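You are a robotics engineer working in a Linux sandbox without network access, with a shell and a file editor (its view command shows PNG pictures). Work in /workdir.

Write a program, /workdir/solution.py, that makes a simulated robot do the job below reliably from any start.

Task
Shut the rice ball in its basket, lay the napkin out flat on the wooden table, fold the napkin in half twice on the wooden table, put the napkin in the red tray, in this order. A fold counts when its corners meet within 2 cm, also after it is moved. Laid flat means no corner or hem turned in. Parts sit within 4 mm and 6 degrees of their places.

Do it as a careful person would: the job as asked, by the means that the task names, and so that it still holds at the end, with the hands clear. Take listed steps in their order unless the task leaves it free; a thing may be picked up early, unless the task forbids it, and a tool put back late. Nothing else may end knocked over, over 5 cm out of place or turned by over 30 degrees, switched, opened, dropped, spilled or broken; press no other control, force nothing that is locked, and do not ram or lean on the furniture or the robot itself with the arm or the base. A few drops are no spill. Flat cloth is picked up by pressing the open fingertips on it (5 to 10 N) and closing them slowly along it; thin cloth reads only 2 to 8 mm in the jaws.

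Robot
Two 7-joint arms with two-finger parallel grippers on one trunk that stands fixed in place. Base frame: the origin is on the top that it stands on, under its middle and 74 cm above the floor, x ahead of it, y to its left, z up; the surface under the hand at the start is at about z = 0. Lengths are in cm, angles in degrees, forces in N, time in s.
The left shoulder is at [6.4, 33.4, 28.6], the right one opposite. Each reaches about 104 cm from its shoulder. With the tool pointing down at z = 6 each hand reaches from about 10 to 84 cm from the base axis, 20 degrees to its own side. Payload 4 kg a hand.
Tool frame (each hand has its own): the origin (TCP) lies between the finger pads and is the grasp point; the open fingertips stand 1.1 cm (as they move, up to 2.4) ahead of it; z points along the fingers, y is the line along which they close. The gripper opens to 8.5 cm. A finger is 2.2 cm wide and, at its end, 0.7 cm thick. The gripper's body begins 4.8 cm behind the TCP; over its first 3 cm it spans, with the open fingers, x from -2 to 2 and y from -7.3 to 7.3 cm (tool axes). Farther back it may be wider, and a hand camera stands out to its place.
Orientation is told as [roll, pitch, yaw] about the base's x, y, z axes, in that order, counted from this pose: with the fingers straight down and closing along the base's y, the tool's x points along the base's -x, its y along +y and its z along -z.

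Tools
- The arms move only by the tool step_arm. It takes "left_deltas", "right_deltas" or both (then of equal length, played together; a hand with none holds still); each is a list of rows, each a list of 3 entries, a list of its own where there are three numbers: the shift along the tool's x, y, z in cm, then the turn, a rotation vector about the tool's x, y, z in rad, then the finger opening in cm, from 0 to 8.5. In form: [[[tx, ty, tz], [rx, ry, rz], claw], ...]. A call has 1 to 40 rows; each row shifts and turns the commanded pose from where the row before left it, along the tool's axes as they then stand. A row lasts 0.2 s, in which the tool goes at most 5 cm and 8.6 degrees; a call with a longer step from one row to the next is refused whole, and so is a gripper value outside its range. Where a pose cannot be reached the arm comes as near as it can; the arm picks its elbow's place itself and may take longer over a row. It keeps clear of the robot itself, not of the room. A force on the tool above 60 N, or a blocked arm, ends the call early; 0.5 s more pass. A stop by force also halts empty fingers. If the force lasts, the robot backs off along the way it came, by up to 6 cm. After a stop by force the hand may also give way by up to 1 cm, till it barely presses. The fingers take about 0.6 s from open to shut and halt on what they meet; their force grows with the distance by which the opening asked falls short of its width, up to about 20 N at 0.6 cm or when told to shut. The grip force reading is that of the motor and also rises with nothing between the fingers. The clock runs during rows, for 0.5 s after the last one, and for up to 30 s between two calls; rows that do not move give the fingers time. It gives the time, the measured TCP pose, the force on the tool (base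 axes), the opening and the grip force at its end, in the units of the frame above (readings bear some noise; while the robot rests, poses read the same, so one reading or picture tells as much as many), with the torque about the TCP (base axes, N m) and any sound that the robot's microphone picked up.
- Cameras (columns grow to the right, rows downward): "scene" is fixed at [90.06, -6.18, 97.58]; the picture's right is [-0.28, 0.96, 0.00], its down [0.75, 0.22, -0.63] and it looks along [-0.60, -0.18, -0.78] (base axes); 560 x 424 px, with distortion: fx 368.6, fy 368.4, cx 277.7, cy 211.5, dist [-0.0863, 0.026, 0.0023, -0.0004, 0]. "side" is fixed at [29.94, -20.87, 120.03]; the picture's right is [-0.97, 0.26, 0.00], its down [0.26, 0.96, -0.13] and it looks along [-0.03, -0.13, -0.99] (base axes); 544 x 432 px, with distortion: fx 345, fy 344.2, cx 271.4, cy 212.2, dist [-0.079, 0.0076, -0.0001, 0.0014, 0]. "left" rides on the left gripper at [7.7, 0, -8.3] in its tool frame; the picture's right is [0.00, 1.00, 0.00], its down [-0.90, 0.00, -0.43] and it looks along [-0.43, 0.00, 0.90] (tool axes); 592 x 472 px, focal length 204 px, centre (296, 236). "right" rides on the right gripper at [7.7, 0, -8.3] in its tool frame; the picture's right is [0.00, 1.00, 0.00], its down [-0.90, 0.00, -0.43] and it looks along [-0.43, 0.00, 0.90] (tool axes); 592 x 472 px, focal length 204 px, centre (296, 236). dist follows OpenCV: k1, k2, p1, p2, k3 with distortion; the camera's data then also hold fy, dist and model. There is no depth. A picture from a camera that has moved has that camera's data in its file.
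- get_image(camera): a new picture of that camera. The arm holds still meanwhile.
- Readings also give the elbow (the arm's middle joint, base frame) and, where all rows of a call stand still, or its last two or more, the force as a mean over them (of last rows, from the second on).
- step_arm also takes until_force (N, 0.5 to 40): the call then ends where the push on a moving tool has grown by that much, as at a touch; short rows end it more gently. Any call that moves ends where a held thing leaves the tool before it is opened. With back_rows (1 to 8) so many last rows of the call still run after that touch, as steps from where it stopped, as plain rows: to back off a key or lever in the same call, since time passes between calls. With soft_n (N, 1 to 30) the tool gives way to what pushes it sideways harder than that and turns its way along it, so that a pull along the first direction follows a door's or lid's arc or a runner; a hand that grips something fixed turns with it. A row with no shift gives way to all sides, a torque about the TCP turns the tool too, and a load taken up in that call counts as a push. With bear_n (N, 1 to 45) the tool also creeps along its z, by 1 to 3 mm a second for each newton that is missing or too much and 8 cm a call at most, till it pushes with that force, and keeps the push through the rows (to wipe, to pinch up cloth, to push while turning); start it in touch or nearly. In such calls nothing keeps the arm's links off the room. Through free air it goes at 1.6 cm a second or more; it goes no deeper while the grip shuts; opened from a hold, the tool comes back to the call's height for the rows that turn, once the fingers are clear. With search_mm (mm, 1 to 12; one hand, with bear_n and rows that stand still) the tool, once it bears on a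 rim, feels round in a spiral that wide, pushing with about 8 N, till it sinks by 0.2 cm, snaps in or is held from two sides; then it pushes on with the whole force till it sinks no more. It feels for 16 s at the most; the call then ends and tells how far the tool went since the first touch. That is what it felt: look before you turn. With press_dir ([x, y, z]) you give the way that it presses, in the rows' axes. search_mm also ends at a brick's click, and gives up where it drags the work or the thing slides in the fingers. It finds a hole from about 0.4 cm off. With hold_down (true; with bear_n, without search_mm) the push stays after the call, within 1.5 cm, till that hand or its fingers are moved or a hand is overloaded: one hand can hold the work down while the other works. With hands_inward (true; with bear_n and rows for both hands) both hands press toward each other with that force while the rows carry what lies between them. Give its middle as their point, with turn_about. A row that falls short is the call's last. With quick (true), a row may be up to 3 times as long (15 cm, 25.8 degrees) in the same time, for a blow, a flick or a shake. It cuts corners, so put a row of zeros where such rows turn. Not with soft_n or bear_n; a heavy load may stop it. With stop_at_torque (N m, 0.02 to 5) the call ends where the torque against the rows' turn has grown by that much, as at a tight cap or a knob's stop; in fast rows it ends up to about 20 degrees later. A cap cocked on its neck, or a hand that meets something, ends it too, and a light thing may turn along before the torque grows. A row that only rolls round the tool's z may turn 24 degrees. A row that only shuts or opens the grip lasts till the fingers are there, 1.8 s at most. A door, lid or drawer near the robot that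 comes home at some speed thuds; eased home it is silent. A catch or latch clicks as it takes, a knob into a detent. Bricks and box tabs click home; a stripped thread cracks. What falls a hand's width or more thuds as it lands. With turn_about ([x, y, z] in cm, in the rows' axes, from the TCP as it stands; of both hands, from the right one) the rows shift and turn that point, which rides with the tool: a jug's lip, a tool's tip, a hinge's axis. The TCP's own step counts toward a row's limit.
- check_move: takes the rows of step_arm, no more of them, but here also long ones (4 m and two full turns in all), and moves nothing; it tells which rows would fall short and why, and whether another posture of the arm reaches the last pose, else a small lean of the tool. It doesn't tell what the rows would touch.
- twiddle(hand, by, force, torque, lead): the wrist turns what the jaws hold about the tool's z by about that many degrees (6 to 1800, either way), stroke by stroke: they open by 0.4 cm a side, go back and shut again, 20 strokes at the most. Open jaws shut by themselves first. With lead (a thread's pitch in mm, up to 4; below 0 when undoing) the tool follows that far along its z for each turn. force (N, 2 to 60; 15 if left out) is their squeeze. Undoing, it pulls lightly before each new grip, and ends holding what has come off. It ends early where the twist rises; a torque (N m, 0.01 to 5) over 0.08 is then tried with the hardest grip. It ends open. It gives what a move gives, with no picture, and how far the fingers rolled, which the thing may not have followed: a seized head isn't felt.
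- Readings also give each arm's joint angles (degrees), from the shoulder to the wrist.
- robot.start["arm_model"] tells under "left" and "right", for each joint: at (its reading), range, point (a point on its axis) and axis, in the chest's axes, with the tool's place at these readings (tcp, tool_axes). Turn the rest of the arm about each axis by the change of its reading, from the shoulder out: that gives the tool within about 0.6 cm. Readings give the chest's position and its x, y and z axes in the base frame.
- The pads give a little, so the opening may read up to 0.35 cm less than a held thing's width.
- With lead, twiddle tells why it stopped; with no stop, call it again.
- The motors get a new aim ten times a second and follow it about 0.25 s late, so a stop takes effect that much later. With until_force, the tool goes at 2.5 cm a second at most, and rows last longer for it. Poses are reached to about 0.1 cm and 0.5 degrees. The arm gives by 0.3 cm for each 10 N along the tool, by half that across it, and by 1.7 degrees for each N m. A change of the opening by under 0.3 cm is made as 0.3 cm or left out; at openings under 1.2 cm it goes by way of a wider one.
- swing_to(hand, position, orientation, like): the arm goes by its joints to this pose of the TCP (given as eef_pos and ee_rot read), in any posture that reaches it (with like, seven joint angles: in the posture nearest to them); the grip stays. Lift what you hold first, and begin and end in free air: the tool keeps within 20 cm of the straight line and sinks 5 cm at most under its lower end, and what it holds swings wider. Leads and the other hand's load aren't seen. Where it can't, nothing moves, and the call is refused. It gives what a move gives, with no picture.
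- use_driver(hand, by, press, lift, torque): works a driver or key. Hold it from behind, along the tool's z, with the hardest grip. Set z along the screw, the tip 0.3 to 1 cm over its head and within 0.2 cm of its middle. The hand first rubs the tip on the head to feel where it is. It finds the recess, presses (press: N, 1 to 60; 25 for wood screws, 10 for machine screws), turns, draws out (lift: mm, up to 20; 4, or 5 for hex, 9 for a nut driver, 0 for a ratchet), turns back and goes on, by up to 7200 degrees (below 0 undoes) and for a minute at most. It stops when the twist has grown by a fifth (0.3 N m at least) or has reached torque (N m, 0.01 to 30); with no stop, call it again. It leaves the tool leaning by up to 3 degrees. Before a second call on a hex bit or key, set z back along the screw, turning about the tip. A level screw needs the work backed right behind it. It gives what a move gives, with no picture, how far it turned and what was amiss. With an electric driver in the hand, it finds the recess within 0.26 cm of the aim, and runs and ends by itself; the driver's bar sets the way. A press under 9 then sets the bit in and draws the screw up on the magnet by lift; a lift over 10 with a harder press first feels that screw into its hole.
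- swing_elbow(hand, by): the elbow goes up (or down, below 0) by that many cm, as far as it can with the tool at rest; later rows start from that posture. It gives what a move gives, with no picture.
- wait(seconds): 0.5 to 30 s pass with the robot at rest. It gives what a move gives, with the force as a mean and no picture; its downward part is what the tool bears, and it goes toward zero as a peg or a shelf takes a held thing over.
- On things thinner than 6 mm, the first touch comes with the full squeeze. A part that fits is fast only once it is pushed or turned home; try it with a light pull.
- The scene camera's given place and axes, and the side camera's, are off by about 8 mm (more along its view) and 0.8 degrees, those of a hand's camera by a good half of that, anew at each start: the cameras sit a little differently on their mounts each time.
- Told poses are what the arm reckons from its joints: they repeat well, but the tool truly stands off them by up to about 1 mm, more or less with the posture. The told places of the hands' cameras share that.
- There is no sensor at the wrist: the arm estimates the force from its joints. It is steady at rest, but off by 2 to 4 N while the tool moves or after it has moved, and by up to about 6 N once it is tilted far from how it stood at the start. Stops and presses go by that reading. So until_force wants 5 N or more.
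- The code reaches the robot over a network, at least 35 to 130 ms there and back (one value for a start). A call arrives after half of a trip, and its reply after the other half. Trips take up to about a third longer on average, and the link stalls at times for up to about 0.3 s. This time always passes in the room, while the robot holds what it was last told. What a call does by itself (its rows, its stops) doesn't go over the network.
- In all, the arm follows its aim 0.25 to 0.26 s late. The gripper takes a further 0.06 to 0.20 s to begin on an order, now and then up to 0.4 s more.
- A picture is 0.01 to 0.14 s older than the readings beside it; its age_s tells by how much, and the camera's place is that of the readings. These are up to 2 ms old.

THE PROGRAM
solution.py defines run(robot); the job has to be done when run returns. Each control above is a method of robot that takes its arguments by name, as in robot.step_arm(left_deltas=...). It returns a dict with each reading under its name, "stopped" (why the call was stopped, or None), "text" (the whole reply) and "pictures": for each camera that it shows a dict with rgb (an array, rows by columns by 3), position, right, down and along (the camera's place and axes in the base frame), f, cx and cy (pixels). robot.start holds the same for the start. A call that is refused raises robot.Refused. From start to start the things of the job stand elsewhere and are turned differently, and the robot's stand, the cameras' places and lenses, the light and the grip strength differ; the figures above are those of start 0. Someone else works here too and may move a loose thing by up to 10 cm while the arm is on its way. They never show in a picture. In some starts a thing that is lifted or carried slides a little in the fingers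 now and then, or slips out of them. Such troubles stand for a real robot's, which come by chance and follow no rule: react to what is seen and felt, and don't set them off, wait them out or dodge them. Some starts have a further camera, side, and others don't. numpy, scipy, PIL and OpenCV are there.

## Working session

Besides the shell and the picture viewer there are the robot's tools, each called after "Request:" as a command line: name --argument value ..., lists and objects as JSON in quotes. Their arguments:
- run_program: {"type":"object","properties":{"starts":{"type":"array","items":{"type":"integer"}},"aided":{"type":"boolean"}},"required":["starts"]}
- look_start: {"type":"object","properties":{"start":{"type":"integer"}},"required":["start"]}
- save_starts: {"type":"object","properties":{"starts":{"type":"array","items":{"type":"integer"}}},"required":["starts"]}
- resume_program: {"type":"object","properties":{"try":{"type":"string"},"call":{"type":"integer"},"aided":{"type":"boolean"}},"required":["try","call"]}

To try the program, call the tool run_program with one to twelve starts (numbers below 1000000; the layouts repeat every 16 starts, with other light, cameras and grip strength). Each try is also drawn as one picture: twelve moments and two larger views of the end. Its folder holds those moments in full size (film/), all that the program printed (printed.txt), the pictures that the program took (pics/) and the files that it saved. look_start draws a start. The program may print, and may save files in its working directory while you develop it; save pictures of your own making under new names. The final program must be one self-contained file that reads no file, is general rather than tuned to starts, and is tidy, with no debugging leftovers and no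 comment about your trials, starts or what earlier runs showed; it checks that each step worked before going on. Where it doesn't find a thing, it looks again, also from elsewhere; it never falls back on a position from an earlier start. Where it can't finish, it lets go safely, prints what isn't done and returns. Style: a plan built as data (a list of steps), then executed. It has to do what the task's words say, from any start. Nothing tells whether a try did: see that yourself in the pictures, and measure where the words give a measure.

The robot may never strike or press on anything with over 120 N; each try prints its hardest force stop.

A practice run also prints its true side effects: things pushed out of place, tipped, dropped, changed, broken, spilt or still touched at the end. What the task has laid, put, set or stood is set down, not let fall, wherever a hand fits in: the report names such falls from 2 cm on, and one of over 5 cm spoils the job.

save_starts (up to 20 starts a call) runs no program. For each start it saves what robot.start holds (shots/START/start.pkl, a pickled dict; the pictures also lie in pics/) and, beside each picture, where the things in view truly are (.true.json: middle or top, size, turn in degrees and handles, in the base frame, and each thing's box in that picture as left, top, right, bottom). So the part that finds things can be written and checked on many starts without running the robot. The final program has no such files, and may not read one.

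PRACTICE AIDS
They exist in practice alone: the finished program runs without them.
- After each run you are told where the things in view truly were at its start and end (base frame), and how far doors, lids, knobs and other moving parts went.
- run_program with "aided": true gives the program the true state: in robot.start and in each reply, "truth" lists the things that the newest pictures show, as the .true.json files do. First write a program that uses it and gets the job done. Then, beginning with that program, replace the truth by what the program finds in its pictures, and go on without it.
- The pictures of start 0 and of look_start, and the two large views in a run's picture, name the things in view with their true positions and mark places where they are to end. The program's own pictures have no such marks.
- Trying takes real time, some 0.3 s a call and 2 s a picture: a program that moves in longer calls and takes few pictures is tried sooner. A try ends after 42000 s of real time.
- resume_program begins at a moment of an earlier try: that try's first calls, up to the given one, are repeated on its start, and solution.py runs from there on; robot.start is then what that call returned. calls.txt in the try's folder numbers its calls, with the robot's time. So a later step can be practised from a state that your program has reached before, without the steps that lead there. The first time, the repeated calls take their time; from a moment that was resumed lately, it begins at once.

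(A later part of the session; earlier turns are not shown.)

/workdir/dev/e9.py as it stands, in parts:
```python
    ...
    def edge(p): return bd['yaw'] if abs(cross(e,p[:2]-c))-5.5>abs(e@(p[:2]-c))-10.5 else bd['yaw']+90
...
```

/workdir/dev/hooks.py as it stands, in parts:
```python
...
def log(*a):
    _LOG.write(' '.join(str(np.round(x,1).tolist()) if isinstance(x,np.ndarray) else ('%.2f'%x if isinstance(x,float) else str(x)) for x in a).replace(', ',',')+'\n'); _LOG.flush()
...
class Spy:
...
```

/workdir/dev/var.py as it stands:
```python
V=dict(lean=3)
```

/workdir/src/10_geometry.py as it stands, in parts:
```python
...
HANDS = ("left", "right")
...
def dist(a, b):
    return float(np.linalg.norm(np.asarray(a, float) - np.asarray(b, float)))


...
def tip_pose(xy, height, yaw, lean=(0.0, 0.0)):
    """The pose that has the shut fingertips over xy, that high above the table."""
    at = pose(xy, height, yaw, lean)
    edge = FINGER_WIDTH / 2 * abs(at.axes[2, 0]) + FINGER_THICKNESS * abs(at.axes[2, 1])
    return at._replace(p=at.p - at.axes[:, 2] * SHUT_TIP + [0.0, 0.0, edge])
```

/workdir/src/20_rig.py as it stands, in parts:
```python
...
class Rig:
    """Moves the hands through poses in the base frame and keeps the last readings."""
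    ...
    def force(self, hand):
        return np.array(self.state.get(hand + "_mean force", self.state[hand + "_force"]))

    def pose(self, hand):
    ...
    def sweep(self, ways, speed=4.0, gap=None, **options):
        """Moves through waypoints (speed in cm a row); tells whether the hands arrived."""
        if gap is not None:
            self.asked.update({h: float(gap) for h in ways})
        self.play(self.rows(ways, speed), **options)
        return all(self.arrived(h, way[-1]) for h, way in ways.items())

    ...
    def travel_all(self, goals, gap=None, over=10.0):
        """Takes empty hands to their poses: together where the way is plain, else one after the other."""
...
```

```bash
cd /workdir; cat src/50_cloth_hands.py src/60_job.py
```

```text
# ---------------------------------------------------------------- handling cloth

EMPTY, CRAMMED = 0.08, 1.6      # the jaws read less with no cloth in them, and more only with something else

# The opening at the start of a pinch, how hard the fingertips bear on the cloth, and the steps in which they close.
Pinch = namedtuple("Pinch", "opening press step")
DEEP = Pinch(5.0, 9.0, 0.6)
FINE = Pinch(3.2, 13.0, 0.33)
EDGE = Pinch(4.0, 8.0, 0.4)
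CORNER = Pinch(6.0, 6.0, 0.5)


def holding(rig, hands):
    return all(EMPTY < rig.gap(h) < CRAMMED for h in hands)


def hover(rig, grips, opening, height=2.5):
    return rig.travel_all({h: g.shifted(z=height) for h, g in grips.items()}, gap=opening)


def touch_down(rig, grips, opening):
    """Brings the fingertips just above the cloth; gives what each hand's force reads there."""
    shorter = 1.3 * (opening / 8.5) ** 3
    rig.sweep({h: [g.shifted(z=0.4 - shorter)] for h, g in grips.items()}, 2.5, gap=opening)
    return {h: float(np.clip(rig.force(h)[2], -2.0, 5.0)) for h in grips}


def pinch(rig, grips, kind, drifts=None):
    """From above: presses the open fingertips down and closes them, while each hand moves by its drift.

    The jaws shut fully only when they are off the table, so it ends with a slight lift.
    """
    bias = touch_down(rig, grips, kind.opening)
    force = kind.press + float(np.mean(list(bias.values())))
    gaps = [*np.arange(kind.opening - kind.step, 1.19, -kind.step), 0.0]
    rig.fingers(grips, [kind.opening] * 5, bear_n=force)
    rig.fingers(grips, gaps, drifts, bear_n=force)
    rig.fingers(grips, [0.0], bear_n=force)
    rig.sweep({h: [rig.pose(h).shifted(z=0.5)] for h in grips}, 0.6)
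    log('   PINCH', [rig.gap(h) for h in grips], 'bias', list(bias.values())); nap('pinched')  #DEV
    return holding(rig, grips)


def stroke(rig, spots, shift):
    """Presses the fingertips lightly on the cloth and draws it along the table, the hands parting a little."""
    apart = 0.4 * unit(spots["left"] - spots["right"])
    shifts, grips = {"left": shift + apart, "right": shift - apart}, {}
    for hand, spot in spots.items():
        yaw = rig.pick_yaw(hand, spot, 0.0)
        lean = max((rig.reachable(hand, at, 0.0, yaw).lean for at in (spot, spot + shift)), key=np.linalg.norm)
        grips[hand] = tip_pose(spot, 0.0, yaw, lean)
    hover(rig, grips, 2.0)
    force = 4.0 + float(np.mean(list(touch_down(rig, grips, 2.0).values())))
    rig.fingers(HANDS, [2.0] * 6, bear_n=force)
    rig.play(rig.rows({h: [rig.pose(h).shifted(shifts[h])] for h in HANDS}, 1.0), bear_n=force)
    rig.rise(HANDS, 6.0)
    nap('stroked')  #DEV


def let_go(rig, hands):
    rig.fingers(hands, [2.0, 3.5, 5.0])
    rig.rise(hands)


def drop_cloth(rig):
    """Lowers whatever cloth is in the jaws to the table, lets go of it and leaves both hands in free air."""
    hands = [h for h in HANDS if rig.asked[h] < 1.0]
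    high = {h: [rig.reachable(h, rig.pose(h).tips, 1.5, rig.pose(h).yaw, level=False)] for h in hands
            if holding(rig, [h]) and rig.pose(h).tips[2] > 2.5}
    if high:
        rig.sweep(high, 2.5, until_force=8.0)
    if hands:
        let_go(rig, hands)


class Pair:
    """Both hands, with the cloth hanging from the line between them.

    The line's heading runs from the left hand to the right one. A hand keeps its angle
    to that line, unless it is given the angle that it is to take.
    """

    def __init__(self, rig, **angles):
        self.rig = rig
        self.measure()
        self.yaws = {h: rig.pose(h).yaw - self.line for h in HANDS}
        for hand, angle in angles.items():
            self.yaws[hand] += wrap(angle - self.yaws[hand], 180.0)

    def measure(self):
        a, b = (self.rig.pose(h).tips for h in HANDS)
        self.middle, self.height = (a + b)[:2] / 2, (a + b)[2] / 2
        self.line, self.width = wrap(heading(b - a) + 90.0) - 90.0, dist(a, b)

    def poses(self, middle, height, line=None, width=None):
        line, width = self.line if line is None else line, width or self.width
        return {h: self.rig.reachable(h, middle - side * toward(line) * width / 2, height, line + self.yaws[h], level=False)
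                for h, side in zip(HANDS, (1, -1))}

    def sweep(self, stations, speed, **options):
        arrived = self.rig.sweep({h: [poses[h] for poses in stations] for h in HANDS}, speed, **options)
        self.measure()
        return arrived

    def hang(self, middle, height, line, width):
        """Lifts the cloth and carries it to where it is to be laid from."""
        stations = [{h: self.rig.pose(h).shifted(z=0.12 * height) for h in HANDS}]
        for moved, risen, widened in ((0.3, 0.6, 0.5), (0.7, 0.95, 1.0), (1.0, 1.0, 1.0)):
            stations.append(self.poses(self.middle + (middle - self.middle) * moved, height * risen,
                                       self.line + (line - self.line) * moved,
                                       self.width + (width - self.width) * widened))
        arrived = self.sweep(stations, 3.5)
        for hand in HANDS:
            self.rig.raise_elbow(hand)
        nap('hung')  #DEV
        return arrived

    def tighten(self, most):
        """Draws the hands apart till the cloth is taut between them."""
        self.sweep([self.poses(self.middle, self.height, width=most)], 0.4, until_force=6.0)
        log('   TIGHT to', self.width, 'most', most, str(self.rig.state['stopped'])[:30], [self.rig.gap(h) for h in HANDS])  #DEV
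        if self.rig.state["stopped"]:
            self.width -= 1.0

    def lay(self, way, run, end=0.3, speed=3.0):
        """Brushes the hanging hem over the table and lays the rest down after it, to the line's left (1) or right."""
        ahead, top = left_of(toward(self.line)) * way, self.height
        path = ((5.0, top - 2.8), ((run + 3.5) / 2, (top + end) / 2 - 0.3), (run - 1.5, end + 2.2), (run, end))
        arrived = self.sweep([self.poses(self.middle + ahead * gone, height) for gone, height in path], speed)
        nap('laid')  #DEV
        return arrived


# ---------------------------------------------------------------- looking about

class Job:
    """The robot, and what it has found out about the things on the table."""

    def __init__(self, robot):
        self.rig = Rig(robot)
        self.table = self.tray = self.tray_home = self.cloth = None
        self.places = {}
        self.layings = 0

    def picture_over(self, hand, xy, height, yaw=None, lean=5.0):
        self.rig.travel(hand, self.rig.look_pose(hand, xy, height, yaw, lean))
        return self.rig.picture(hand)

    def rest_pose(self, hand):
        """A place at the hand's own side, out of the other's way and view."""
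        xy = (37.0, 27.0 if hand == "left" else -36.0)
        return pose(xy, 24.0, self.rig.free_yaw(hand, xy))

    def rest(self, hand):
        if dist(self.rig.pose(hand).p, self.rest_pose(hand).p) > 2.0:
            self.rig.travel(hand, self.rest_pose(hand))

    def lookouts(self):
        """Spots from above which, taken together, the right hand's camera sees the table; the nearest first."""
        front, right = self.table.front, self.table.right
        spots = [(front - 13.0, right + 26.0), (front - 38.0, right + 18.0), (front - 20.0, right + 55.0),
                 (front - 20.0, right + 88.0)]
        return sorted(np.array(spots), key=lambda spot: dist(spot, self.rig.pose("right").p[:2]))

    def cloth_in(self, picture, centre, half, z=0.1, beside_tray=True, least=60.0):
        view = TopView(picture, centre, half, z)
        allowed = self.table.holds(view.grid, 1.0)
        for arm in self.rig.arms.values():
            allowed &= np.linalg.norm(view.grid - arm.base, axis=-1) > 7.0
        if beside_tray:
            allowed &= ~self.tray.covers(view.grid, 0.7)
        cloth = Cloth.find(view, allowed, least)
        show(cloth)  #DEV
        return cloth

    def view_cloth(self, centre, height, half, z=0.1, **options):
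        """Looks down on the napkin with the right hand's camera, the left hand being out of the way."""
        rig = self.rig
        above = rig.look_pose("right", centre, height, rig.free_yaw("right", centre, 90))
        rig.travel_all({"left": self.rest_pose("left"), "right": above})
        self.cloth = self.cloth_in(rig.picture("right"), centre, half, z, **options)
        if self.cloth:
            self.places["napkin"] = self.cloth.middle
        return self.cloth

    def cloth_below(self, hand, z=0.1):
        """The part of the napkin around the place that the hand hovers over."""
        return self.cloth_in(self.rig.picture(hand), self.rig.pose(hand).tips, 11.0, z, least=12.0)

    def has_room(self, spot):
        """Whether the open jaws can be pressed on the table there."""
        return bool(self.table.holds(spot, 0.5) and spot[1] > self.table.right + 9.0 and not self.tray.covers(spot, 4.0)
                    and all(dist(spot, arm.base) > 15.0 for arm in self.rig.arms.values())
                    and dist(spot, self.places.get("basket", (np.inf, 0.0))) > 12.0)

    @property
    def tray_place(self):
        """Where the tray stands while the napkin is worked on: in front of the left arm."""
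        return np.array([self.table.front - 16.5, min(27.5, self.table.left - TRAY / 2 - 2.0)])

    @property
    def work_place(self):
        """The middle of the clear part of the table, where the napkin is laid out."""
        return np.array([self.table.front - 20.0, self.tray_place[1] - 34.5])


def calibrate(rig, hand):
    """Finds how the hand's camera sits on its mount, from two pictures that agree."""
    found, spot = [], rig.arms[hand].base + (26.0, -8.0)
    for shift, z in ((0.0, 13.0), (3.0, 15.0), (0.0, 18.0), (6.0, 17.0), (3.0, 22.0)):
        rig.travel(hand, pose(spot + (shift, 0.0), z, 90.0), gap=8.5)
        error = mount_error(rig.picture(hand), rig.pose(hand), rig.gap(hand))
        log('   CAL', hand, None if error is None else np.round(error * 10))  #DEV
        if error is not None:
            agreeing = [e for e in found if dist(e, error) < 0.15]
            if agreeing:
                rig.mounts[hand] += (agreeing[0] + error) / 2
                return
            found.append(error)
    if found:
        rig.mounts[hand] += np.median(found, axis=0)


def look_about(job):
    """Calibrates both hand cameras and finds the table's edges and the tray."""
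    for hand in HANDS:
        calibrate(job.rig, hand)
    for spot, height in (((40.0, 18.0), 46.0), ((44.0, 20.0), 38.0), ((40.0, 8.0), 50.0), ((46.0, 14.0), 42.0)):
        picture = job.picture_over("left", spot, height, 180.0)
        job.table = job.table or find_table(picture)
        job.tray = job.table and find_tray(picture, job.table, spot, 40.0)
        log('   TABLE', job.table and np.array(job.table) - TRUTH.get('wooden table', {}).get('top', [0, 0])[:2] - [39, 69.5])  #DEV
        if job.tray:
            return True
    return False


# ---------------------------------------------------------------- the tray

def look_at_tray(job):
    last = job.tray.middle
    for shift, height in (((2.0, -6.0), 38.0), ((4.0, -10.0), 46.0), ((4.0, -20.0), 46.0), ((10.0, -2.0), 46.0)):
        spot = np.maximum(np.minimum(last + shift, (50.0, job.table.left - 20.0)), (36.0, -12.0))
        tray = find_tray(job.picture_over("left", spot, height, 180.0), job.table, last, 32.0)
        log('   TRAY', tray and tray.middle, tray and tray.turn, TRUTH.get('red tray', {}).get('centre'), TRUTH.get('red tray', {}).get('yaw'))  #DEV
        if tray:
            job.tray = tray
            return tray
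    raise Failed("the tray is not to be seen")


def slide_tray(job, goal, within):
    """Takes the tray by its rim and slides it along the table, till it is seen to stand at the goal."""
    rig = job.rig
    if rig.pose("right").p[1] > -34.0:
        job.rest("right")
    for attempt in range(5):
        tray = look_at_tray(job)
        turn = wrap(goal.turn - tray.turn, 90.0)
        if dist(tray.middle, goal.middle) < within and abs(turn) < 4.0:
            return True
        if attempt < 4 and rig.travel("left", tray.rim_pose(6.5), gap=3.2, over=10.0):
            if rig.go("left", tray.rim_pose(3.4), speed=2.5, until_force=12.0):
                rig.fingers(["left"], [0.0, 0.0])
                if rig.gap("left") > 0.15:
                    job.tray_home = job.tray_home or tray
                    rig.go("left", Tray(goal.middle, tray.turn + turn).rim_pose(3.4), speed=3.0)
                    job.tray = goal
                rig.fingers(["left"], [2.5])
            rig.rise(["left"])
    return False


def make_room(job):
    return slide_tray(job, Tray(job.tray_place, 0.0), 1.5)


def return_tray(job):
    return job.tray_home is None or slide_tray(job, job.tray_home, 1.5)
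```

```bash
cd /workdir; cat src/70_flatten.py src/80_folds.py src/90_plan.py
```

```text
# ---------------------------------------------------------------- laying the napkin out

CORNER_DEPTH = 1.3       # how far inside its tip a corner is taken
HEM_STEP = 9.0           # how far from a corner the crumpled napkin is taken by its hem


def find_napkin(job):
    """Looks at the napkin from straight above it; it is sought all over if need be."""
    for spot in [job.places["napkin"]] + job.lookouts() if "napkin" in job.places else job.lookouts():
        for _ in range(3):
            spot = np.clip(spot, (12.0, job.table.right + 12.0), (job.table.front - 10.0, 5.0))
            cloth = job.view_cloth(spot, 46.0 if spot[1] > -45.0 else 38.0, 26.0)
            if cloth is None:
                break
            if dist(cloth.middle, spot) < 7.0:
                return cloth
            spot = cloth.middle
        if cloth:
            return cloth
    raise Failed("the napkin is not to be seen")


def take_corners(job, corners, way, cameras_out=False):
    """Squeezes each corner, given by its tip and the way into the cloth, between the fingertips.

    That draws in the hem, so each hand gives way toward the other as it closes. The hands
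    are set so that they can go on to lay the cloth forward (way 1) or backward.
    """
    rig, aims = job.rig, {}
    for hand, (tip, inward) in corners.items():
        spot, yaw, side = tip + inward * CORNER_DEPTH, heading(inward), 1 if hand == "left" else -1
        if not job.has_room(spot):
            return False
        if not cameras_out:
            path = [job.work_place + (ahead, side * NAPKIN / 2) for ahead in (-22.0, 22.0)]
            yaw = rig.pick_yaw(hand, spot, yaw, wrap(-side * (90.0 + 45.0 * way) - yaw), path)
        aims[hand] = rig.reachable(hand, spot, 0.0, yaw)
    for within in (1.5, 2.5):
        hover(rig, aims, CORNER.opening, 10.0)
        grips = dict(aims)
        for hand, (tip, _) in corners.items():
            cloth = job.cloth_below(hand)
            corner = cloth and cloth.corner_at(tip, within)
            log('   CORNER', hand, tip, corner and (corner.tip - tip) * 10)  #DEV
            if corner:
                grips[hand] = aims[hand].shifted(corner.tip - tip)
            elif cloth is None or np.linalg.norm(cloth.outline - tip, axis=1).min() > 2.0:
                return False
        left, right = ((grips.get(h) or rig.pose(h)).tips[:2] for h in HANDS)
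        give = unit(right - left) * 0.75 * (CORNER_DEPTH + FINGER_WIDTH / 2)
        if pinch(rig, grips, CORNER, {"left": give, "right": -give}):
            return True
        let_go(rig, grips)
    return False


def lay_curtain(job, way):
    """Lets the napkin hang from the hem between the hands and lays it down, forward (way 1) or backward."""
    pair, run = Pair(job.rig, left=-45.0 * way, right=45.0 * way), NAPKIN + 4.5
    end = job.work_place + (way * (NAPKIN / 2 - 1.0), 0.0)
    pair.hang(end - (way * run, 0.0), NAPKIN + 0.5, -90.0, min(pair.width, 28.0))
    pair.tighten(NAPKIN - 1.8)
    pair.lay(way, run)


def corner_grip(cloth, point):
    """The tip and the way into the cloth at a corner of the outline, true or not."""
    corner = cloth.corner_at(point)
    if corner:
        return corner.tip, unit(corner.u + corner.v)
    near = cloth.mask & (np.linalg.norm(cloth.view.grid - point, axis=-1) < 5.0)
    return point, unit(cloth.view.grid[near].mean(0) - point)


def lift_by_hem(job):
    """Takes the napkin by a hem, a little way from its best corner; gives whether that hem is blue, or None."""
    rig, cloth = job.rig, job.cloth
    line, choices = cloth.outline, []
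    for corner in cloth.corners:
        at = np.linalg.norm(line - corner.tip, axis=1).argmin()
        for sense, hem, blue in ((1, corner.u, corner.blue[0]), (-1, corner.v, corner.blue[1])):
            middle, along = fit_line(line[(at + sense * (int(10 * HEM_STEP) + np.arange(-25, 25))) % len(line)])
            straight = (middle - corner.tip) @ hem - 2 * abs(cross(hem, middle - corner.tip)) + 5 * along @ hem
            inward = left_of(along) * sense
            spot = middle + inward * 1.8
            if job.has_room(spot):
                choices.append((60 * corner.match + straight, spot, inward, blue))
    if not choices:
        free = [spot for spot in cloth.view.grid[cloth.depth > 1.5][::20] if job.has_room(spot)]
        if not free:
            raise Failed("the napkin lies where no hand can take it")
        choices = [(0.0, min(free, key=lambda spot: dist(spot, job.work_place)), toward(90.0), 0)]
    _, spot, inward, blue = max(choices, key=lambda choice: choice[0])
    grip = rig.reachable("right", spot, 0.0, rig.pick_yaw("right", spot, heading(inward)))
    log('   Q', spot, 'blue', blue)  #DEV
    hover(rig, {"right": grip}, DEEP.opening, 6.0)
    return blue if pinch(rig, {"right": grip}, DEEP) else None


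def trail_napkin(job):
    """Lets the napkin hang from the right hand and trails it over the table; gives where its end should lie."""
    rig, held = job.rig, job.rig.pose("right")
    arm, start = rig.arms["right"], job.work_place + (-3.0, 15.0)
    arc = [arm.base + 28.0 * toward(bearing) for bearing in np.arange(arm.bearing(held.p), 10.0, 35.0)]
    places = arc or [held.p[:2]]
    yaws = np.linspace(held.yaw, 180.0, len(places) + 1)
    rig.go("right", held.shifted(z=17.0), *[pose(p, 50.0, yaw) for p, yaw in zip(places, yaws)],
           tip_pose(start, 43.0, 180.0), speed=4.5)
    rig.raise_elbow("right")
    nap('hang')  #DEV
    end = max(start[1] - 50.0, -38.0)
    path = ((0.1, 35.0), (0.2, 31.0), (0.55, 26.0), (0.9, 14.0), (1.0, 13.0))
    rig.go("right", *[tip_pose((start[0], start[1] + share * (end - start[1])), height, 180.0) for share, height in path],
           speed=3.0)
    return np.array([start[0], end + 26.0])


def untangle(job):
    """Opens a crumpled napkin.

    Hung from a hem near one corner, its lowest point is the opposite corner. Stretched
    between the two and laid down, it shows a third corner, next to the second one.
    """
    rig = job.rig
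    blue = lift_by_hem(job)
    if blue is None:
        return
    trail = trail_napkin(job)
    job.places["napkin"] = trail - (0.0, 10.0)
    cloth = job.cloth_in(job.picture_over("left", trail, 30.0, 90.0), trail, 22.0)
    if cloth is None or not holding(rig, ["right"]):
        return
    held = rig.pose("right").tips[:2]
    far = max(cloth.outline, key=lambda point: dist(point, held))
    corner = next((c for c in cloth.corners if dist(c.tip, held) > dist(far, held) - 5.0), None)
    way = 1
    if corner and corner.blue[0] != corner.blue[1]:
        hem, other = (corner.u, corner.v) if corner.blue[0] != blue else (corner.v, corner.u)
        way = 1 if hem[0] < other[0] else -1
    log('   A', corner and corner.match, corner and corner.blue, 'way', way)  #DEV
    if not take_corners(job, {"left": corner_grip(cloth, corner.tip if corner else far)}, -way):
        return
    pair, run = Pair(rig, left=0.0), 31.0
    pair.hang(job.work_place + (-way * run / 2, 0.0), 30.0, -90.0, min(pair.width, 36.0))
    pair.tighten(42.0)
    pair.lay(way, run, 1.5)
    let_go(rig, ["right"])
    job.places["napkin"] = job.work_place
    cloth = job.cloth_in(job.picture_over("right", job.work_place - (0.0, 7.0), 38.0), job.work_place, 26.0)
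    if cloth is None or not holding(rig, ["left"]):
        return
    held = rig.pose("left").tips[:2]
    free = [c for c in cloth.corners if 22.0 < dist(c.tip, held) < 37.0 and min((held - c.tip) * (way, 1)) > 10.0]
    log('   D', [(round(c.match, 2), c.blue) for c in free])  #DEV
    if free and take_corners(job, {"right": corner_grip(cloth, free[0].tip)}, -way):
        lay_curtain(job, -way)


def best_hem(job):
    """The side of the outline whose ends look most like true corners, by the hand that is to take each end."""
    cloth, choices = job.cloth, []
    quad = cloth.quad()
    matches = [corner.match if corner else 0.2 for corner in map(cloth.corner_at, quad)]
    for i in range(4):
        for left, right in ((i, i - 1), (i - 1, i)):
            length = dist(quad[left], quad[right])
            near = min(dist(quad[k], job.rig.arms[h].base) for h, k in zip(HANDS, (left, right)))
            lengthwise = abs(unit(quad[left] - quad[right])[0])
            free = job.has_room(quad[left] * 0.96 + cloth.middle * 0.04) and job.has_room(quad[right] * 0.96 + cloth.middle * 0.04)
            if 22.0 < length < NAPKIN + 2.5 and quad[left][1] > quad[right][1] - 12.0 and free:
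                worth = 2 * min(matches[left], matches[right]) + matches[left] + matches[right]
                choices.append((worth + 0.05 * length - 0.3 * lengthwise + 0.005 * min(near, 30.0), left, right))
    log('   HEMS', np.array(matches) * 10, quad, choices and max(choices))  #DEV
    return dict(zip(HANDS, quad[list(max(choices)[1:])])) if choices else None


def lay_again(job, ends):
    """Takes the napkin by the ends of a hem and lays it down anew, so that the rest is brushed out."""
    way = 1 if cross(ends["right"] - ends["left"], job.cloth.middle - ends["left"]) < 0 else -1
    if take_corners(job, {hand: corner_grip(job.cloth, end) for hand, end in ends.items()}, way):
        job.places["napkin"] = job.work_place
        lay_curtain(job, way)


def smooth(job):
    """Draws the open napkin a little way by its front or rear hem, which pulls out ridges and ripples."""
    way = -1 if job.cloth.middle[0] > job.work_place[0] - 1.5 else 1
    left, right = job.cloth.ends()[way > 0]
    ahead = left_of(unit(right - left)) * way
    spots = {"left": left + unit(right - left) * 5.0, "right": right + unit(left - right) * 5.0}
    stroke(job.rig, {hand: spot - 2.8 * ahead for hand, spot in spots.items()}, 3.0 * ahead)


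def lies_flat(job):
    cloth = job.cloth
    log('   FLAT? area %.3f' % (cloth.area / NAPKIN ** 2), 'marks', len(Weave(cloth).marks), 'spread', Weave(cloth).spread_out(), TRUTH.get('napkin', {}).get('lies_open'), 'off', cloth.middle - job.work_place)  #DEV
    return cloth.area > 0.96 * NAPKIN ** 2 and Weave(cloth).spread_out()


def lay_out(job):
    """One more attempt at opening the napkin, by the way that fits how it lies."""
    if job.cloth is None:
        find_napkin(job)
    job.layings += 1
    half_open = job.cloth.area > (0.6 if job.layings % 3 else 0.8) * NAPKIN ** 2
    ends = best_hem(job) if half_open and dist(job.cloth.middle, job.work_place) < 14.0 else None
    if ends:
        lay_again(job, ends)
    else:
        untangle(job)
    drop_cloth(job.rig)
    find_napkin(job)
    lies_flat(job)  #DEV
    for least in (0.9, 0.97):
        if job.cloth.area < least * NAPKIN ** 2 or dist(job.cloth.middle, job.work_place) > 7.0:
            break
        smooth(job)
        find_napkin(job)
        if lies_flat(job):
            return True
    return False


# ---------------------------------------------------------------- folding the napkin and putting it away

EDGE_CLEARANCE = 0.5     # how far outside an edge the finger is set down that is to push it


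def measures(cloth, lengths, widths):
    """Whether the outline is a quadrangle with its sides along x and along y within these ranges."""
    if cloth is None:
        return False
    rear, front = cloth.ends()
    along, across = np.linalg.norm(front - rear, axis=1), [dist(*rear), dist(*front)]
    log('   SIDES', along, np.array(across), 'fill %.3f' % (cloth.area / np.mean(along) / np.mean(across))); mismatch('')  #DEV
    return (lengths[0] < min(along) and max(along) < lengths[1] and widths[0] < min(across) and max(across) < widths[1]
            and 0.93 < cloth.area / np.mean(along) / np.mean(across) < 1.07)


def pinch_middle_line(job):
    """Pinches up both ends of the line that is to be the crease; tells whether both pinches sit on it."""
    rig = job.rig
    ends = Weave(job.cloth).middle_line(2.0)
    line = heading(ends[1] - ends[0])
    grips = {h: rig.reachable(h, end, 0.0, rig.pick_yaw(h, end, line)) for h, end in zip(HANDS, ends)}
    if not hover(rig, grips, FINE.opening):
        return False
    for hand in HANDS:
        at = rig.pose(hand)
        offset = crease_offset(rig.picture(hand), at, 0.0)
        log('   HOVER', hand, offset)  #DEV
        grips[hand] = at.shifted(offset).at_height(grips[hand].p[2])
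    pinch(rig, grips, FINE)
    errors = [np.linalg.norm(crease_offset(rig.picture(h), rig.pose(h), 1.6)) for h in HANDS]
    log('   ERR', np.array(errors) * 10)  #DEV
    if max(errors) < 0.4 and all(EMPTY < rig.gap(h) < 0.6 for h in HANDS):
        return True
    rig.fingers(HANDS, [3.0])
    rig.rise(HANDS, 4.0)
    stroke(rig, {h: g.tips[:2] - (0.0, 12.0) for h, g in grips.items()}, np.array([0.0, -4.0]))
    return False


def fold_once(job):
    """Lifts the napkin by its middle line, so that the halves hang together, and lays it down to the right."""
    rig = job.rig
    for _ in range(4):
        if pinch_middle_line(job):
            break
        cloth = job.view_cloth(job.cloth.middle, 46.0, 26.0)
        if cloth is None or cloth.area < 0.9 * NAPKIN ** 2 or len(Weave(cloth).marks) < 70:
            return False
    else:
        return False
    pair, run = Pair(rig), 24.0
    start = np.array([job.table.front - 20.5, NAPKIN / 4 - 1.0 - run])
    pair.hang(start, (NAPKIN - FINE.opening) / 2 + 2.4, 0.0, pair.width + 0.3)
    rig.wait(1.0)
    pair.lay(1, run, 0.4, speed=2.2)
    rig.fingers(HANDS, [1.5])
    rig.sweep({h: [rig.pose(h).shifted((0.0, ahead), up) for ahead, up in ((1.5, 1.5), (3.0, 5.0), (3.0, 12.0))]
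               for h in HANDS}, 2.5, gap=2.5)
    return measures(job.view_cloth(np.array([start[0], 0.0]), 46.0, 24.0, 0.2), (33.5, 36.2), (16.0, 18.4))


def pinch_front_edge(job, way):
    """Rolls up the front edge of both layers: one finger of each hand stays on the cloth, the other pushes the edge."""
    rig, (left, right) = job.rig, job.cloth.ends()[1]
    across = unit(right - left)
    edges = {"left": left + across * 1.1, "right": right - across * V.get('inset', 3.8)}
    grips = {h: tip_pose(edges[h] + way * (EDGE.opening / 2 - EDGE_CLEARANCE), 0.0, heading(way) + turn, way * 3.0)
             for h, turn in zip(HANDS, (90.0, -90.0))}
    if not hover(rig, grips, EDGE.opening, 10.0):
        return False
    for hand, edge in edges.items():
        cloth = job.cloth_below(hand, 0.2)
        border = cloth.outline - edge if cloth else np.zeros((0, 2))
        border = border[(abs(border @ across) < 0.8) & (abs(border @ way) < 1.5)]
        if len(border) < 8:
            return False
        log('   MARK edge', hand, float(np.percentile(border @ way, 25)))  #DEV
        grips[hand] = grips[hand].shifted(way * np.percentile(border @ way, 25))
    return pinch(rig, grips, EDGE, {h: way * EDGE.opening / 2 for h in HANDS})


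def fold_again(job):
    """Carries the front edge over to the rear edge; the open fingers then go on and tip the rolled edge over."""
    rig = job.rig
    rear, front = (ends.mean(0) for ends in job.cloth.ends())
    way = unit(rear - front)
    if not pinch_front_edge(job, way):
        return False
    held, carry = {h: rig.pose(h) for h in HANDS}, NAPKIN - 2 * (EDGE.opening - EDGE_CLEARANCE)

    def along(stations, turn=0.0):
        return {h: [tip_pose(held[h].tips[:2] + way * gone, height, held[h].yaw + side * turn) for gone, height in stations]
                for h, side in zip(HANDS, (-1, 1))}

    arc = ((0.02, 2.0), (0.15, 5.6), (0.5, 8.0), (0.85, 5.6), (1.0, 2.5), (1.0, 0.9))
    rig.sweep(along([(carry * share, height) for share, height in arc]), 2.0)
    stack('down')  #DEV
    rig.fingers(HANDS, np.linspace(1.3, 3.0, 4))
    stack('opened')  #DEV
    rig.sweep(along([(carry + 6.0, 1.2)], 12.0), 1.0)
    rig.rise(HANDS)
    stack('swept')  #DEV
    return measures(job.view_cloth(rear - way * NAPKIN / 4, 30.0, 16.0, 0.3), (16.0, 18.6), (16.0, 18.6))


def put_in_tray(job):
    """Lifts the folded napkin by both ends of its last crease and lays it into the tray."""
    rig = job.rig
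    tips = job.cloth.ends()[1]
    line = heading(tips[1] - tips[0])
    if not take_corners(job, {"left": (tips[0], toward(line - 45.0)), "right": (tips[1], toward(line - 135.0))}, 1, True):
        let_go(rig, HANDS)
        return False
    stack('pinched'); rig.picture('scene')  #DEV
    pair = Pair(rig)
    end = job.tray.middle + toward(job.tray.turn) * (NAPKIN / 4 - 0.3)
    pair.hang(end - toward(job.tray.turn) * 23.0, NAPKIN / 2 + 1.5, job.tray.turn - 90.0, pair.width)
    rig.picture('scene'); stack('hung'); log('   MARK held', [rig.gap(h) for h in HANDS])  #DEV
    pair.lay(1, 23.0, TRAY_FLOOR + 0.4, speed=2.2)
    stack('laid')  #DEV
    let_go(rig, HANDS)
    job.view_cloth(job.tray.middle, 30.0, 16.0, TRAY_FLOOR + 0.3, beside_tray=False)
    stack('tray')  #DEV
    return True


# ---------------------------------------------------------------- the plan

# A step's act tells whether it was seen to work. If not, the plan goes back to the step named
# as back, or tries the same one again, as long as tries are left.
Step = namedtuple("Step", "name act tries back", defaults=[None])

LAY_OUT = "lay the napkin out flat"
PLAN = [
    Step("find the table's edges and the tray", look_about, 2),
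    Step("put the rice ball in the basket", put_ball_in_basket, 6),
    Step("put the lid on the basket", shut_basket, 6),
    Step("slide the tray aside", make_room, 2),
    Step(LAY_OUT, lay_out, 12),
    Step("fold the napkin in half", fold_once, 3, LAY_OUT),
    Step("fold the napkin in half again", fold_again, 3, LAY_OUT),
    Step("put the napkin in the tray", put_in_tray, 3),
    Step("slide the tray back", return_tray, 2),
]


def withdraw(job):
    """Sets down whatever is held, returns the tray and takes both hands clear."""
    rig = job.rig
    if rig.gap("right") > max(1.5, rig.asked["right"] + 0.05):
        set_down(rig, "right")
    drop_cloth(rig)
    return_tray(job)


def run(robot):
    robot = Spy(robot); log('LAYOUT', layout() if 'rice basket' in TRUTH else None)  #DEV
    job, names = Job(robot), [step.name for step in PLAN]
    left, index = [step.tries for step in PLAN], 0
    try:
        while index < len(PLAN):
            step = PLAN[index]
            if not left[index]:
                raise Failed("no try is left")
            left[index] -= 1
            worked = step.act(job)
            log('STEP', step.act.__name__, worked, 't=%.0f' % job.rig.state['time_s'], 'call', robot.n); worked = verdict(job, step, worked)  #DEV
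            index = index + 1 if worked else names.index(step.back or step.name)
        print("Done.")
    except (Failed, robot.Refused) as trouble:
        print("Not done (%s): %s." % (trouble, "; ".join(names[index:])))
        log('FAILED', trouble)  #DEV
        try:
            withdraw(job)
        except (Failed, robot.Refused) as trouble:
            print("The tray is not back in its place (%s)." % trouble)
    job.rig.travel_all({hand: job.rest_pose(hand) for hand in HANDS})
    log('END', 't=%.0f' % job.rig.state['time_s'], 'real', _time.time() - robot.t0)  #DEV
```

```bash
cd /workdir; cat dev/hooks.py dev/full.py dev/e25.py dev/build.sh dev/bv.sh dev/st.sh dev/last.sh; echo; cat dev/old_80_folds.py
```

```text
# ---- dev overlay
import time as _time, json as _json, builtins as _b
_LOG=open('log.txt','a')
def log(*a):
    _LOG.write(' '.join(str(np.round(x,1).tolist()) if isinstance(x,np.ndarray) else ('%.2f'%x if isinstance(x,float) else str(x)) for x in a).replace(', ',',')+'\n'); _LOG.flush()
TRUTH={}
class Spy:
    def __init__(s,r):
        s.r=r; s.Refused=r.Refused; s.start=s.last=r.start; s.n=0; s.t0=_time.time(); s.keep(r.start)
    def keep(s,o):
        for x in o.get('truth') or []: TRUTH[x['name']]=x
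    def __getattr__(s,name):
        f=getattr(s.r,name)
        def call(**kw):
            s.n+=1
            try: o=f(**kw)
            except s.Refused as e:
                log('#%d'%s.n,name,'REFUSED',str(e)[:200]); raise
            s.keep(o)
            if name=='get_image':
                p=o['pictures'][kw['camera']]
                cv2.imwrite('p%03d_%s.png'%(s.n,kw['camera']),p['rgb'][...,::-1])
                _json.dump({'cam':{k:(v.tolist() if isinstance(v,np.ndarray) else v) for k,v in p.items() if k!='rgb'},'truth':TRUTH,'state':{k:v for k,v in getattr(s,'last',s.start).items() if k.startswith(('left_','right_'))}},open('p%03d_%s.json'%(s.n,kw['camera']),'w'))
                log('#%d'%s.n,'pic',kw['camera'])
            elif name!='check_move':
                s.last=o
                hs=[h for h in HANDS if h+'_deltas' in kw or kw.get('hand')==h]
                extra=[l for l in o['text'].split('\n') if not l.startswith(('left_','right_','chest','time_s','left joints','right joints'))]
                log('#%d t=%.1f %s'%(s.n,o['time_s'],name[:5]),*['%s %s %s g%.2f/%.0f F%s el%s j7=%.0f'%(h[0].upper(),np.round(o[h+'_eef_pos'],1).tolist(),np.round(o[h+'_ee_rot']).astype(int).tolist(),o[h+'_finger_gap'],o[h+'_grasp_force'],np.round(o[h+'_force']).astype(int).tolist(),np.round(o[h+'_elbow']).astype(int).tolist(),o[h+'_joint angles'][6]) for h in hs],'!! '+' / '.join(extra)[:260] if extra else '')
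            return o
        return call
def nap(tag=''):
    n=TRUTH.get('napkin')
    if n: log('   NAP',tag,n['own_corners'],n['lies_open'],'top',n['top_z'])
def own(): return np.array(TRUTH['napkin']['own_corners'],float)
LAY=[[42.8, -52.2], [45.5, -45.8], [43.6, -55.7], [45.6, -49.8], [45.1, -48.1], [50.1, -52.0], [46.8, -57.5], [46.9, -50.3], [43.1, -49.0], [47.6, -50.3], [46.6, -53.7], [43.1, -51.7], [50.1, -47.3], [44.1, -49.5], [44.6, -47.0], [50.4, -50.7]]
def layout():
    return int(np.argmin(np.linalg.norm(np.array(LAY)-TRUTH['rice basket']['centre'][:2],axis=1)))
def mismatch(tag):
    if 'napkin' in TRUTH:
        oc=own(); log('   MISS',tag,sorted(round(dist(oc[i],oc[j]),1) for i in range(4) for j in range(i)),'top',TRUTH['napkin']['top_z'],'open',TRUTH['napkin']['lies_open'])
SHOWN=[0]
def show(cl):
    SHOWN[0]+=1; nap('v%02d'%SHOWN[0])
    if cl is not None: cv2.imwrite('v%02d.png'%SHOWN[0],draw(cl,own() if 'napkin' in TRUTH else np.zeros((0,3))))
def resumed(robot):
    robot=Spy(robot); job=Job(robot); T=TRUTH; job.rig.picture('scene'); tb=T['wooden table']['top']
    job.table=Table(tb[0]+39,tb[1]+69.5); job.tray=job.tray_home=Tray(np.array(T['red tray']['centre'][:2]),wrap(T['red tray']['yaw'],90))
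    job.rig.mounts={h:np.array(m) for h,m in MOUNTS[layout()].items()}; job.places['napkin']=C()
    return job
def stack(tag):
    if 'napkin' not in TRUTH: return
    c=own(); m=np.median(c[:,:2],0)
    log('   ST',tag,'%.1f/%.1f'%(max(dist(a,b) for a in c for b in c),max(dist(a[:2],b[:2]) for a in c for b in c)),' '.join('(%.1f %.1f|%.1f)'%(*(p[:2]-m),p[2]) for p in c),'o%.2f t%.1f'%(TRUTH['napkin']['lies_open'],TRUTH['napkin']['top_z']))
def truth_of(name): return np.array(TRUTH.get({'rice ball':'sticky rice ball','lid':'woven lid','basket':'rice basket'}[name],{}).get('centre',[0,0])[:2])
def C(): return np.array(TRUTH['napkin']['centre'][:2])
def extra_views(job,z):
    rig=job.rig; c=job.cloth.middle
    for off,h in (((0,0),22.),((0,9),22.),((0,-9),22.),((9,0),22.)):
        job.picture_over('right',c+off,h,rig.free_yaw('right',c,90))
def verdict(job,step,worked):
    if step.act is lay_out and not worked and job.layings>=6: raise Failed('dev: enough layings')
    if step.act is fold_again and job.cloth: extra_views(job,.3); return True
    return worked
def run(robot):
    job=resumed(robot); rig=job.rig; f=V.get('f',0)
    if f<1:
        make_room(job); find_napkin(job); log('   MARK once', fold_once(job), rig.robot.n); mismatch('')
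    else: job.view_cloth(C(),46. if f==1 else 30.,24.,.2)
    if f<2: log('   MARK twice', fold_again(job), rig.robot.n)
    if V.get('T',1): put_in_tray(job)
#!/bin/bash
# build.sh [experiment files]: src parts + dev hooks + experiment
cd /workdir; cat src/*.py dev/hooks.py dev/draw.py dev/mnt.py "$@" > solution.py; python3 -m py_compile solution.py && python3 -m pyflakes solution.py 2>/dev/null | head
#!/bin/bash
# bv.sh experiment "dict args"
cd /workdir; echo "V=dict($2)" > dev/var.py; dev/build.sh dev/var.py $1
#!/bin/bash
cd /workdir; for d in $(ls -d runs/* | tail -${1:-1}); do echo "== ${d#runs/}"; grep -hE "^   (ST|MARK|PINCH|MISS|ERR)|!!|REFUSED" $d/log.txt | grep -v "mean force" | sed -E 's/^ +//; s/^ST //; s/ bias.*//; s/^(#[0-9]+).*!!/\1/' | cut -c1-130; grep -A30 Traceback $d/printed.txt | tail -4; done
#!/bin/bash
# last.sh n regex : matching lines of the last n tries
cd /workdir; for d in $(ls -d runs/* | tail -$1); do echo -n "${d#runs/}: "; grep -E "$2" $d/log.txt | sed -E 's/^ +//; s/array//g' | cut -c1-${3:-110} | tr '\n' '|'; echo; done



# ---------------------------------------------------------------- folding the napkin and putting it away

def measures(cloth, lengths, widths):
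    """Whether the outline is a quadrangle with its sides along x and along y within these ranges."""
    if cloth is None:
        return False
    rear, front = cloth.ends()
    along, across = np.linalg.norm(front - rear, axis=1), [dist(*rear), dist(*front)]
    log('   SIDES', along, np.array(across), 'fill %.3f' % (cloth.area / np.mean(along) / np.mean(across))); mismatch('')  #DEV
    return (lengths[0] < min(along) and max(along) < lengths[1] and widths[0] < min(across) and max(across) < widths[1]
            and 0.93 < cloth.area / np.mean(along) / np.mean(across) < 1.07)


def pinch_middle_line(job):
    """Pinches up both ends of the line that is to be the crease; tells whether both pinches sit on it."""
    rig = job.rig
    ends = Weave(job.cloth).middle_line(2.0)
    line = heading(ends[1] - ends[0])
    grips = {h: rig.reachable(h, end, 0.0, rig.pick_yaw(h, end, line)) for h, end in zip(HANDS, ends)}
    if not hover(rig, grips, FINE.opening):
        return False
    for hand in HANDS:
        at = rig.pose(hand)
        offset = crease_offset(rig.picture(hand), at, 0.0)
        log('   HOVER', hand, offset)  #DEV
        grips[hand] = at.shifted(offset).at_height(grips[hand].p[2])
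    pinch(rig, grips, FINE)
    errors = [np.linalg.norm(crease_offset(rig.picture(h), rig.pose(h), 1.6)) for h in HANDS]
    log('   ERR', np.array(errors) * 10)  #DEV
    if max(errors) < 0.4 and all(EMPTY < rig.gap(h) < 0.6 for h in HANDS):
        return True
    rig.fingers(HANDS, [3.0])
    rig.rise(HANDS, 4.0)
    stroke(rig, {h: g.tips[:2] - (0.0, 12.0) for h, g in grips.items()}, np.array([0.0, -4.0]))
    return False


def fold_once(job):
    """Lifts the napkin by its middle line, so that the halves hang together, and lays it down to the right."""
    rig = job.rig
    for _ in range(4):
        if pinch_middle_line(job):
            break
        cloth = job.view_cloth(job.cloth.middle, 46.0, 26.0)
        if cloth is None or cloth.area < 0.9 * NAPKIN ** 2 or len(Weave(cloth).marks) < 70:
            return False
    else:
        return False
    pair = Pair(rig)
    start = np.array([job.table.front - 22.5, 4.5])
    pair.hang(start, (NAPKIN - FINE.opening) / 2 + 2.4, 0.0, pair.width + 0.3)
    rig.wait(1.0)
    pair.lay(-1, 24.0, 0.4, speed=2.2)
    rig.fingers(HANDS, [1.5])
    rig.sweep({h: [rig.pose(h).shifted((0.0, -ahead), up) for ahead, up in ((1.5, 1.5), (3.0, 5.0), (3.0, 12.0))]
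               for h in HANDS}, 2.5, gap=2.5)
    return measures(job.view_cloth(start - (0.0, 15.0), 46.0, 24.0, 0.2), (33.5, 36.2), (16.0, 18.4))


def fold_again(job):
    """Takes the rear edge by its middle, carries it over to the front edge and brushes it down."""
    rig, hand = job.rig, "left"
    rear, front = (ends.mean(0) for ends in job.cloth.ends())
    way, outside = unit(front - rear), 0.4
    spot = rear + way * (EDGE.opening / 2 - outside)
    grip = rig.reachable(hand, spot, 0.0, rig.pick_yaw(hand, spot, heading(way) + 90.0, later=[front]))
    job.rest("right")
    hover(rig, {hand: grip}, EDGE.opening, 10.0)
    cloth = job.cloth_below(hand, 0.2)
    edge = cloth.outline[np.linalg.norm(cloth.outline - rear, axis=1) < 2.0] if cloth else []
    if len(edge) < 20:
        return False
    log('   EDGE', rear, float((edge.mean(0) - rear) @ way))  #DEV
    grip = grip.shifted(way * ((edge.mean(0) - rear) @ way))
    pinch(rig, {hand: grip}, EDGE, {hand: way * EDGE.opening / 2})
    held, carry = rig.pose(hand), NAPKIN - 2 * (EDGE.opening - outside)

    def along(gone, height):
        return tip_pose(held.tips[:2] + way * gone, height, held.yaw, held.lean)

    arc = ((0.02, 2.0), (0.15, 5.6), (0.5, 8.0), (0.85, 5.6), (1.0, 2.5), (1.0, 0.9))
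    rig.go(hand, *[along(carry * share, height) for share, height in arc], speed=2.0)
    nap('down')  #DEV
    rig.fingers([hand], np.linspace(1.3, 3.0, 4))
    nap('opened')  #DEV
    rig.go(hand, along(carry + 6.0, 1.2), speed=1.0)
    nap('swept'); mismatch('swept')  #DEV
    aside = left_of(way) * (NAPKIN / 4 - 2.0)
    rig.go(hand, along(carry + 6.0, 5.0), *[along(carry + ahead, height).shifted(aside)
                                            for ahead, height in ((-4.0, 5.0), (-4.0, 1.2))], speed=3.0)
    rig.go(hand, along(carry + 6.0, 1.0).shifted(aside), speed=1.0)
    rig.rise([hand])
    return measures(job.view_cloth(front - way * NAPKIN / 4, 30.0, 16.0, 0.3), (16.0, 18.6), (16.0, 18.6))


def put_in_tray(job):
    """Lifts the folded napkin by its two front corners and lays it into the tray, which is brought alongside."""
    rig = job.rig
    beside = Tray(np.array([min(39.0, job.table.front - 12.0), job.cloth.outline[:, 1].max() + TRAY / 2 + 5.0]), 0.0)
    if not slide_tray(job, beside, 1.5):
        raise Failed("the tray could not be brought to the napkin")
    tips = job.cloth.ends()[1]
    line = heading(tips[1] - tips[0])
    if not take_corners(job, {"left": (tips[0], toward(line - 45.0)), "right": (tips[1], toward(line - 135.0))}, 1, True):
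        let_go(rig, HANDS)
        return False
    pair = Pair(rig)
    end = job.tray.middle + toward(job.tray.turn) * (NAPKIN / 4 - 0.3)
    pair.hang(end - toward(job.tray.turn) * 23.0, NAPKIN / 2 + 1.5, job.tray.turn - 90.0, pair.width)
    rig.picture('scene'); log('   HELD', [rig.gap(h) for h in HANDS])  #DEV
    pair.lay(1, 23.0, TRAY_FLOOR + 0.4, speed=2.2)
    let_go(rig, HANDS)
    job.view_cloth(job.tray.middle, 30.0, 16.0, TRAY_FLOOR + 0.3, beside_tray=False)
    mismatch('tray')  #DEV
    return True
```

```bash
cd /workdir
cat > dev/e27.py <<'E'
def run(robot):
    robot=Spy(robot); rig=Rig(robot)
    def pair(half,yl,yr,ll,lr,z=12.):
        return {'left':tip_pose((35,half),z,yl,(0,-ll)),'right':tip_pose((35,-half),z,yr,(0,lr))}
    for gap,yl,yr,ll,lr in ((0,180,180,0,0),(4,180,180,0,0),(0,180,180,10,10),(4,180,180,3,20),(4,180,180,3,30),(0,180,180,20,20),(4,270,180,0,3),(0,270,180,0,15),(0,270,90,0,0),(0,225,135,0,0),(0,225,135,0,20)):
        rig.travel_all(pair(11,yl,yr,ll,lr),gap=gap)
        rig.sweep({h:[p] for h,p in pair(2.5,yl,yr,ll,lr).items()},.6)
        a,b=(rig.pose(h) for h in HANDS)
        log('   MARK',(gap,yl,yr,ll,lr),'tips',dist(a.tips,b.tips),a.tips,b.tips,a.lean,b.lean,rig.force('left'),str(rig.state['stopped'])[:60])
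        rig.sweep({h:[p] for h,p in pair(11,yl,yr,ll,lr).items()})
E
dev/bv.sh dev/e27.py ""; cat dev/e17.py dev/e18.py 2>/dev/null | head -60; ls dev
```

```text
def run(robot):
    robot,rig=begin(robot); rig.travel('right',pose([30,-25],20,rig.pose('right').yaw))
    tr=TRUTH['red tray']; c=np.array(tr['centre'][:2]); p=c-[0,12.3]
    rig.travel('left',pose(p,7,180),gap=4); rig.go('left',pose(p,3.4,180),speed=2.5); rig.fingers(['left'],[0,0])
    rig.go('left',pose([49.5,p[1]],3.4,180),pose([49.5,2.7-12.3],3.4,180),pose([48.5,2.7-12.3],3.4,180),speed=3)
    rig.fingers(['left'],[4]); rig.rise(['left']); overview(rig,C(),'f2',30,15); log(TRUTH['red tray'])
def rel(tag):
    oc=own(); log('   REL',tag,oc[0],np.round(oc-oc[0],1)[1:],'max %.1f'%max(dist(a,b) for a in oc for b in oc),'top',TRUTH['napkin']['top_z'])
def jaw_rows(rig,hands,way,gaps,first,share,**o):
    shifts=np.diff([first,*gaps])*share; rig.asked.update({h:float(gaps[-1]) for h in hands})
    rig.play({h:[[(rig.pose(h).axes.T@np.r_[way*t,0.]).tolist(),[0.]*3,float(g)] for g,t in zip(gaps,shifts)] for h in hands},**o)
def run(robot):
    robot,rig=begin(robot); cl=see(rig,'right',C(),15,'f2'); Q=cl.quad(); rel('start'); K=Pinch(*V['K'])
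    o=np.argsort(Q[:,0]); b,a=sorted(Q[o[2:]],key=lambda p:p[1]); e=unit(b-a); u=-left_of(e); log('   Q',a,b)
    spots=[('left',a+e*2,1),('right',b-e*2,-1)] if V.get('two') else [('right',(a+b)/2,-1)]
    G={h:rig.reachable(h,p+u*V['inn'],0,heading(e*k)) for h,p,k in spots}; hover(rig,G,K.opening)
    if 'z' in V:
        rig.sweep({h:[g.shifted(z=V['z']-1.3*(K.opening/8.5)**3)] for h,g in G.items()},2.)
        jaw_rows(rig,G,-u,[*np.arange(K.opening-K.step,1.19,-K.step),0.,0.],K.opening,V.get('share',0)); log('   PINCH',[rig.gap(h) for h in G])
    else: edge_pinch(rig,G,u,K,V.get('share',0))
    rel('pinched'); shots(rig,'1pinch'); P={h:rig.pose(h) for h in G}; H=V.get('H',6)
    def at(s,z): return {h:tip_pose(P[h].tips[:2]-u*s,z,P[h].yaw,P[h].lean) for h in G}
    def go(st,speed=2.): rig.sweep({h:[s[h] for s in st] for h in G},speed)
    run_=TRUTH['red tray']['centre'][0]-C()[0]+V.get('more',1.5)
    go([at(0,H*.6),at(1.5,H),at(10,H)]); rel('rim'); rig.picture('scene'); shots(rig,'2rim')
    go([at(run_-4,H*.8),at(run_,1.0)]); rel('laid'); log('   HELD',[rig.gap(h) for h in G])
    jaw_rows(rig,G,-u,np.linspace(1.3,V.get('op',4),5),0,V.get('os',0)); rel('opened'); rig.rise(G)
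    overview(rig,C(),'f3',30,16); rel('end')
arm.py
build.sh
bv.sh
crop.py
draw.py
e1.py
e10.py
e11.py
e12.py
e13.py
e14.py
e15.py
e16.py
e17.py
e18.py
e19.py
e2.py
e20.py
e21.py
e22.py
e23.py
e24.py
e25.py
e26.py
e27.py
e3.py
e4.py
e5.py
e6.py
e7.py
e8.py
e9.py
fl.sh
full.py
hooks.py
k0.py
k1.py
last.sh
lg.sh
lib2.py
mnt.py
mock.py
mounts.py
off.py
old_80_folds.py
pm.py
side.py
st.sh
sum.sh
t1.py
t10.py
t11.py
t12.py
t13.py
t2.py
t3.py
t4.py
t5.py
t6.py
t7.py
t8.py
t9.py
var.py
vis0.py
x0.py
```

Request:
run_program --starts '[0]' --aided true

```text
start 0: the program ran to its end; ended at 115 s after 42 calls; force stops 0; side effects: none; picture: runs/052_start0/film.png
truly, at the start (base frame, cm): rice basket middle [42.8, -52.2, 4.0], turned 108.0 degrees; sticky rice ball middle [53.8, -67.6, 2.8], turned 100.0 degrees; woven lid middle [36.8, -77.9, 3.7], turned -43.0 degrees; napkin middle [16.2, -72.6, 1.8], its own corners [[19.8, -67.7, 0.1], [25.5, -76.9, 1.8], [16.2, -82.4, 0.1], [0.8, -65.4, 0.2]], 35% lying open; wooden table top [16.5, -22.5, 0.0], turned -90.0 degrees; rice tray top [35.7, 5.5, 0.4], turned 95.0 degrees; rice board middle [45.1, -74.0, 0.5], turned 78.0 degrees; red tray middle [35.7, 5.5, 1.0], turned 95.0 degrees
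truly, at the end (base frame, cm): rice basket middle [42.8, -52.2, 4.0], turned 108.0 degrees; sticky rice ball middle [53.8, -67.6, 2.8], turned 100.0 degrees; woven lid middle [36.8, -77.9, 3.7], turned -43.0 degrees; napkin middle [16.2, -72.6, 1.8], its own corners [[19.8, -67.7, 0.1], [25.5, -76.9, 1.8], [16.2, -82.4, 0.1], [0.8, -65.4, 0.2]], 35% lying open; wooden table top [16.5, -22.5, 0.0], turned -90.0 degrees; rice tray top [35.7, 5.5, 0.4], turned 95.0 degrees; red tray middle [35.7, 5.5, 1.0], turned 95.0 degrees
```

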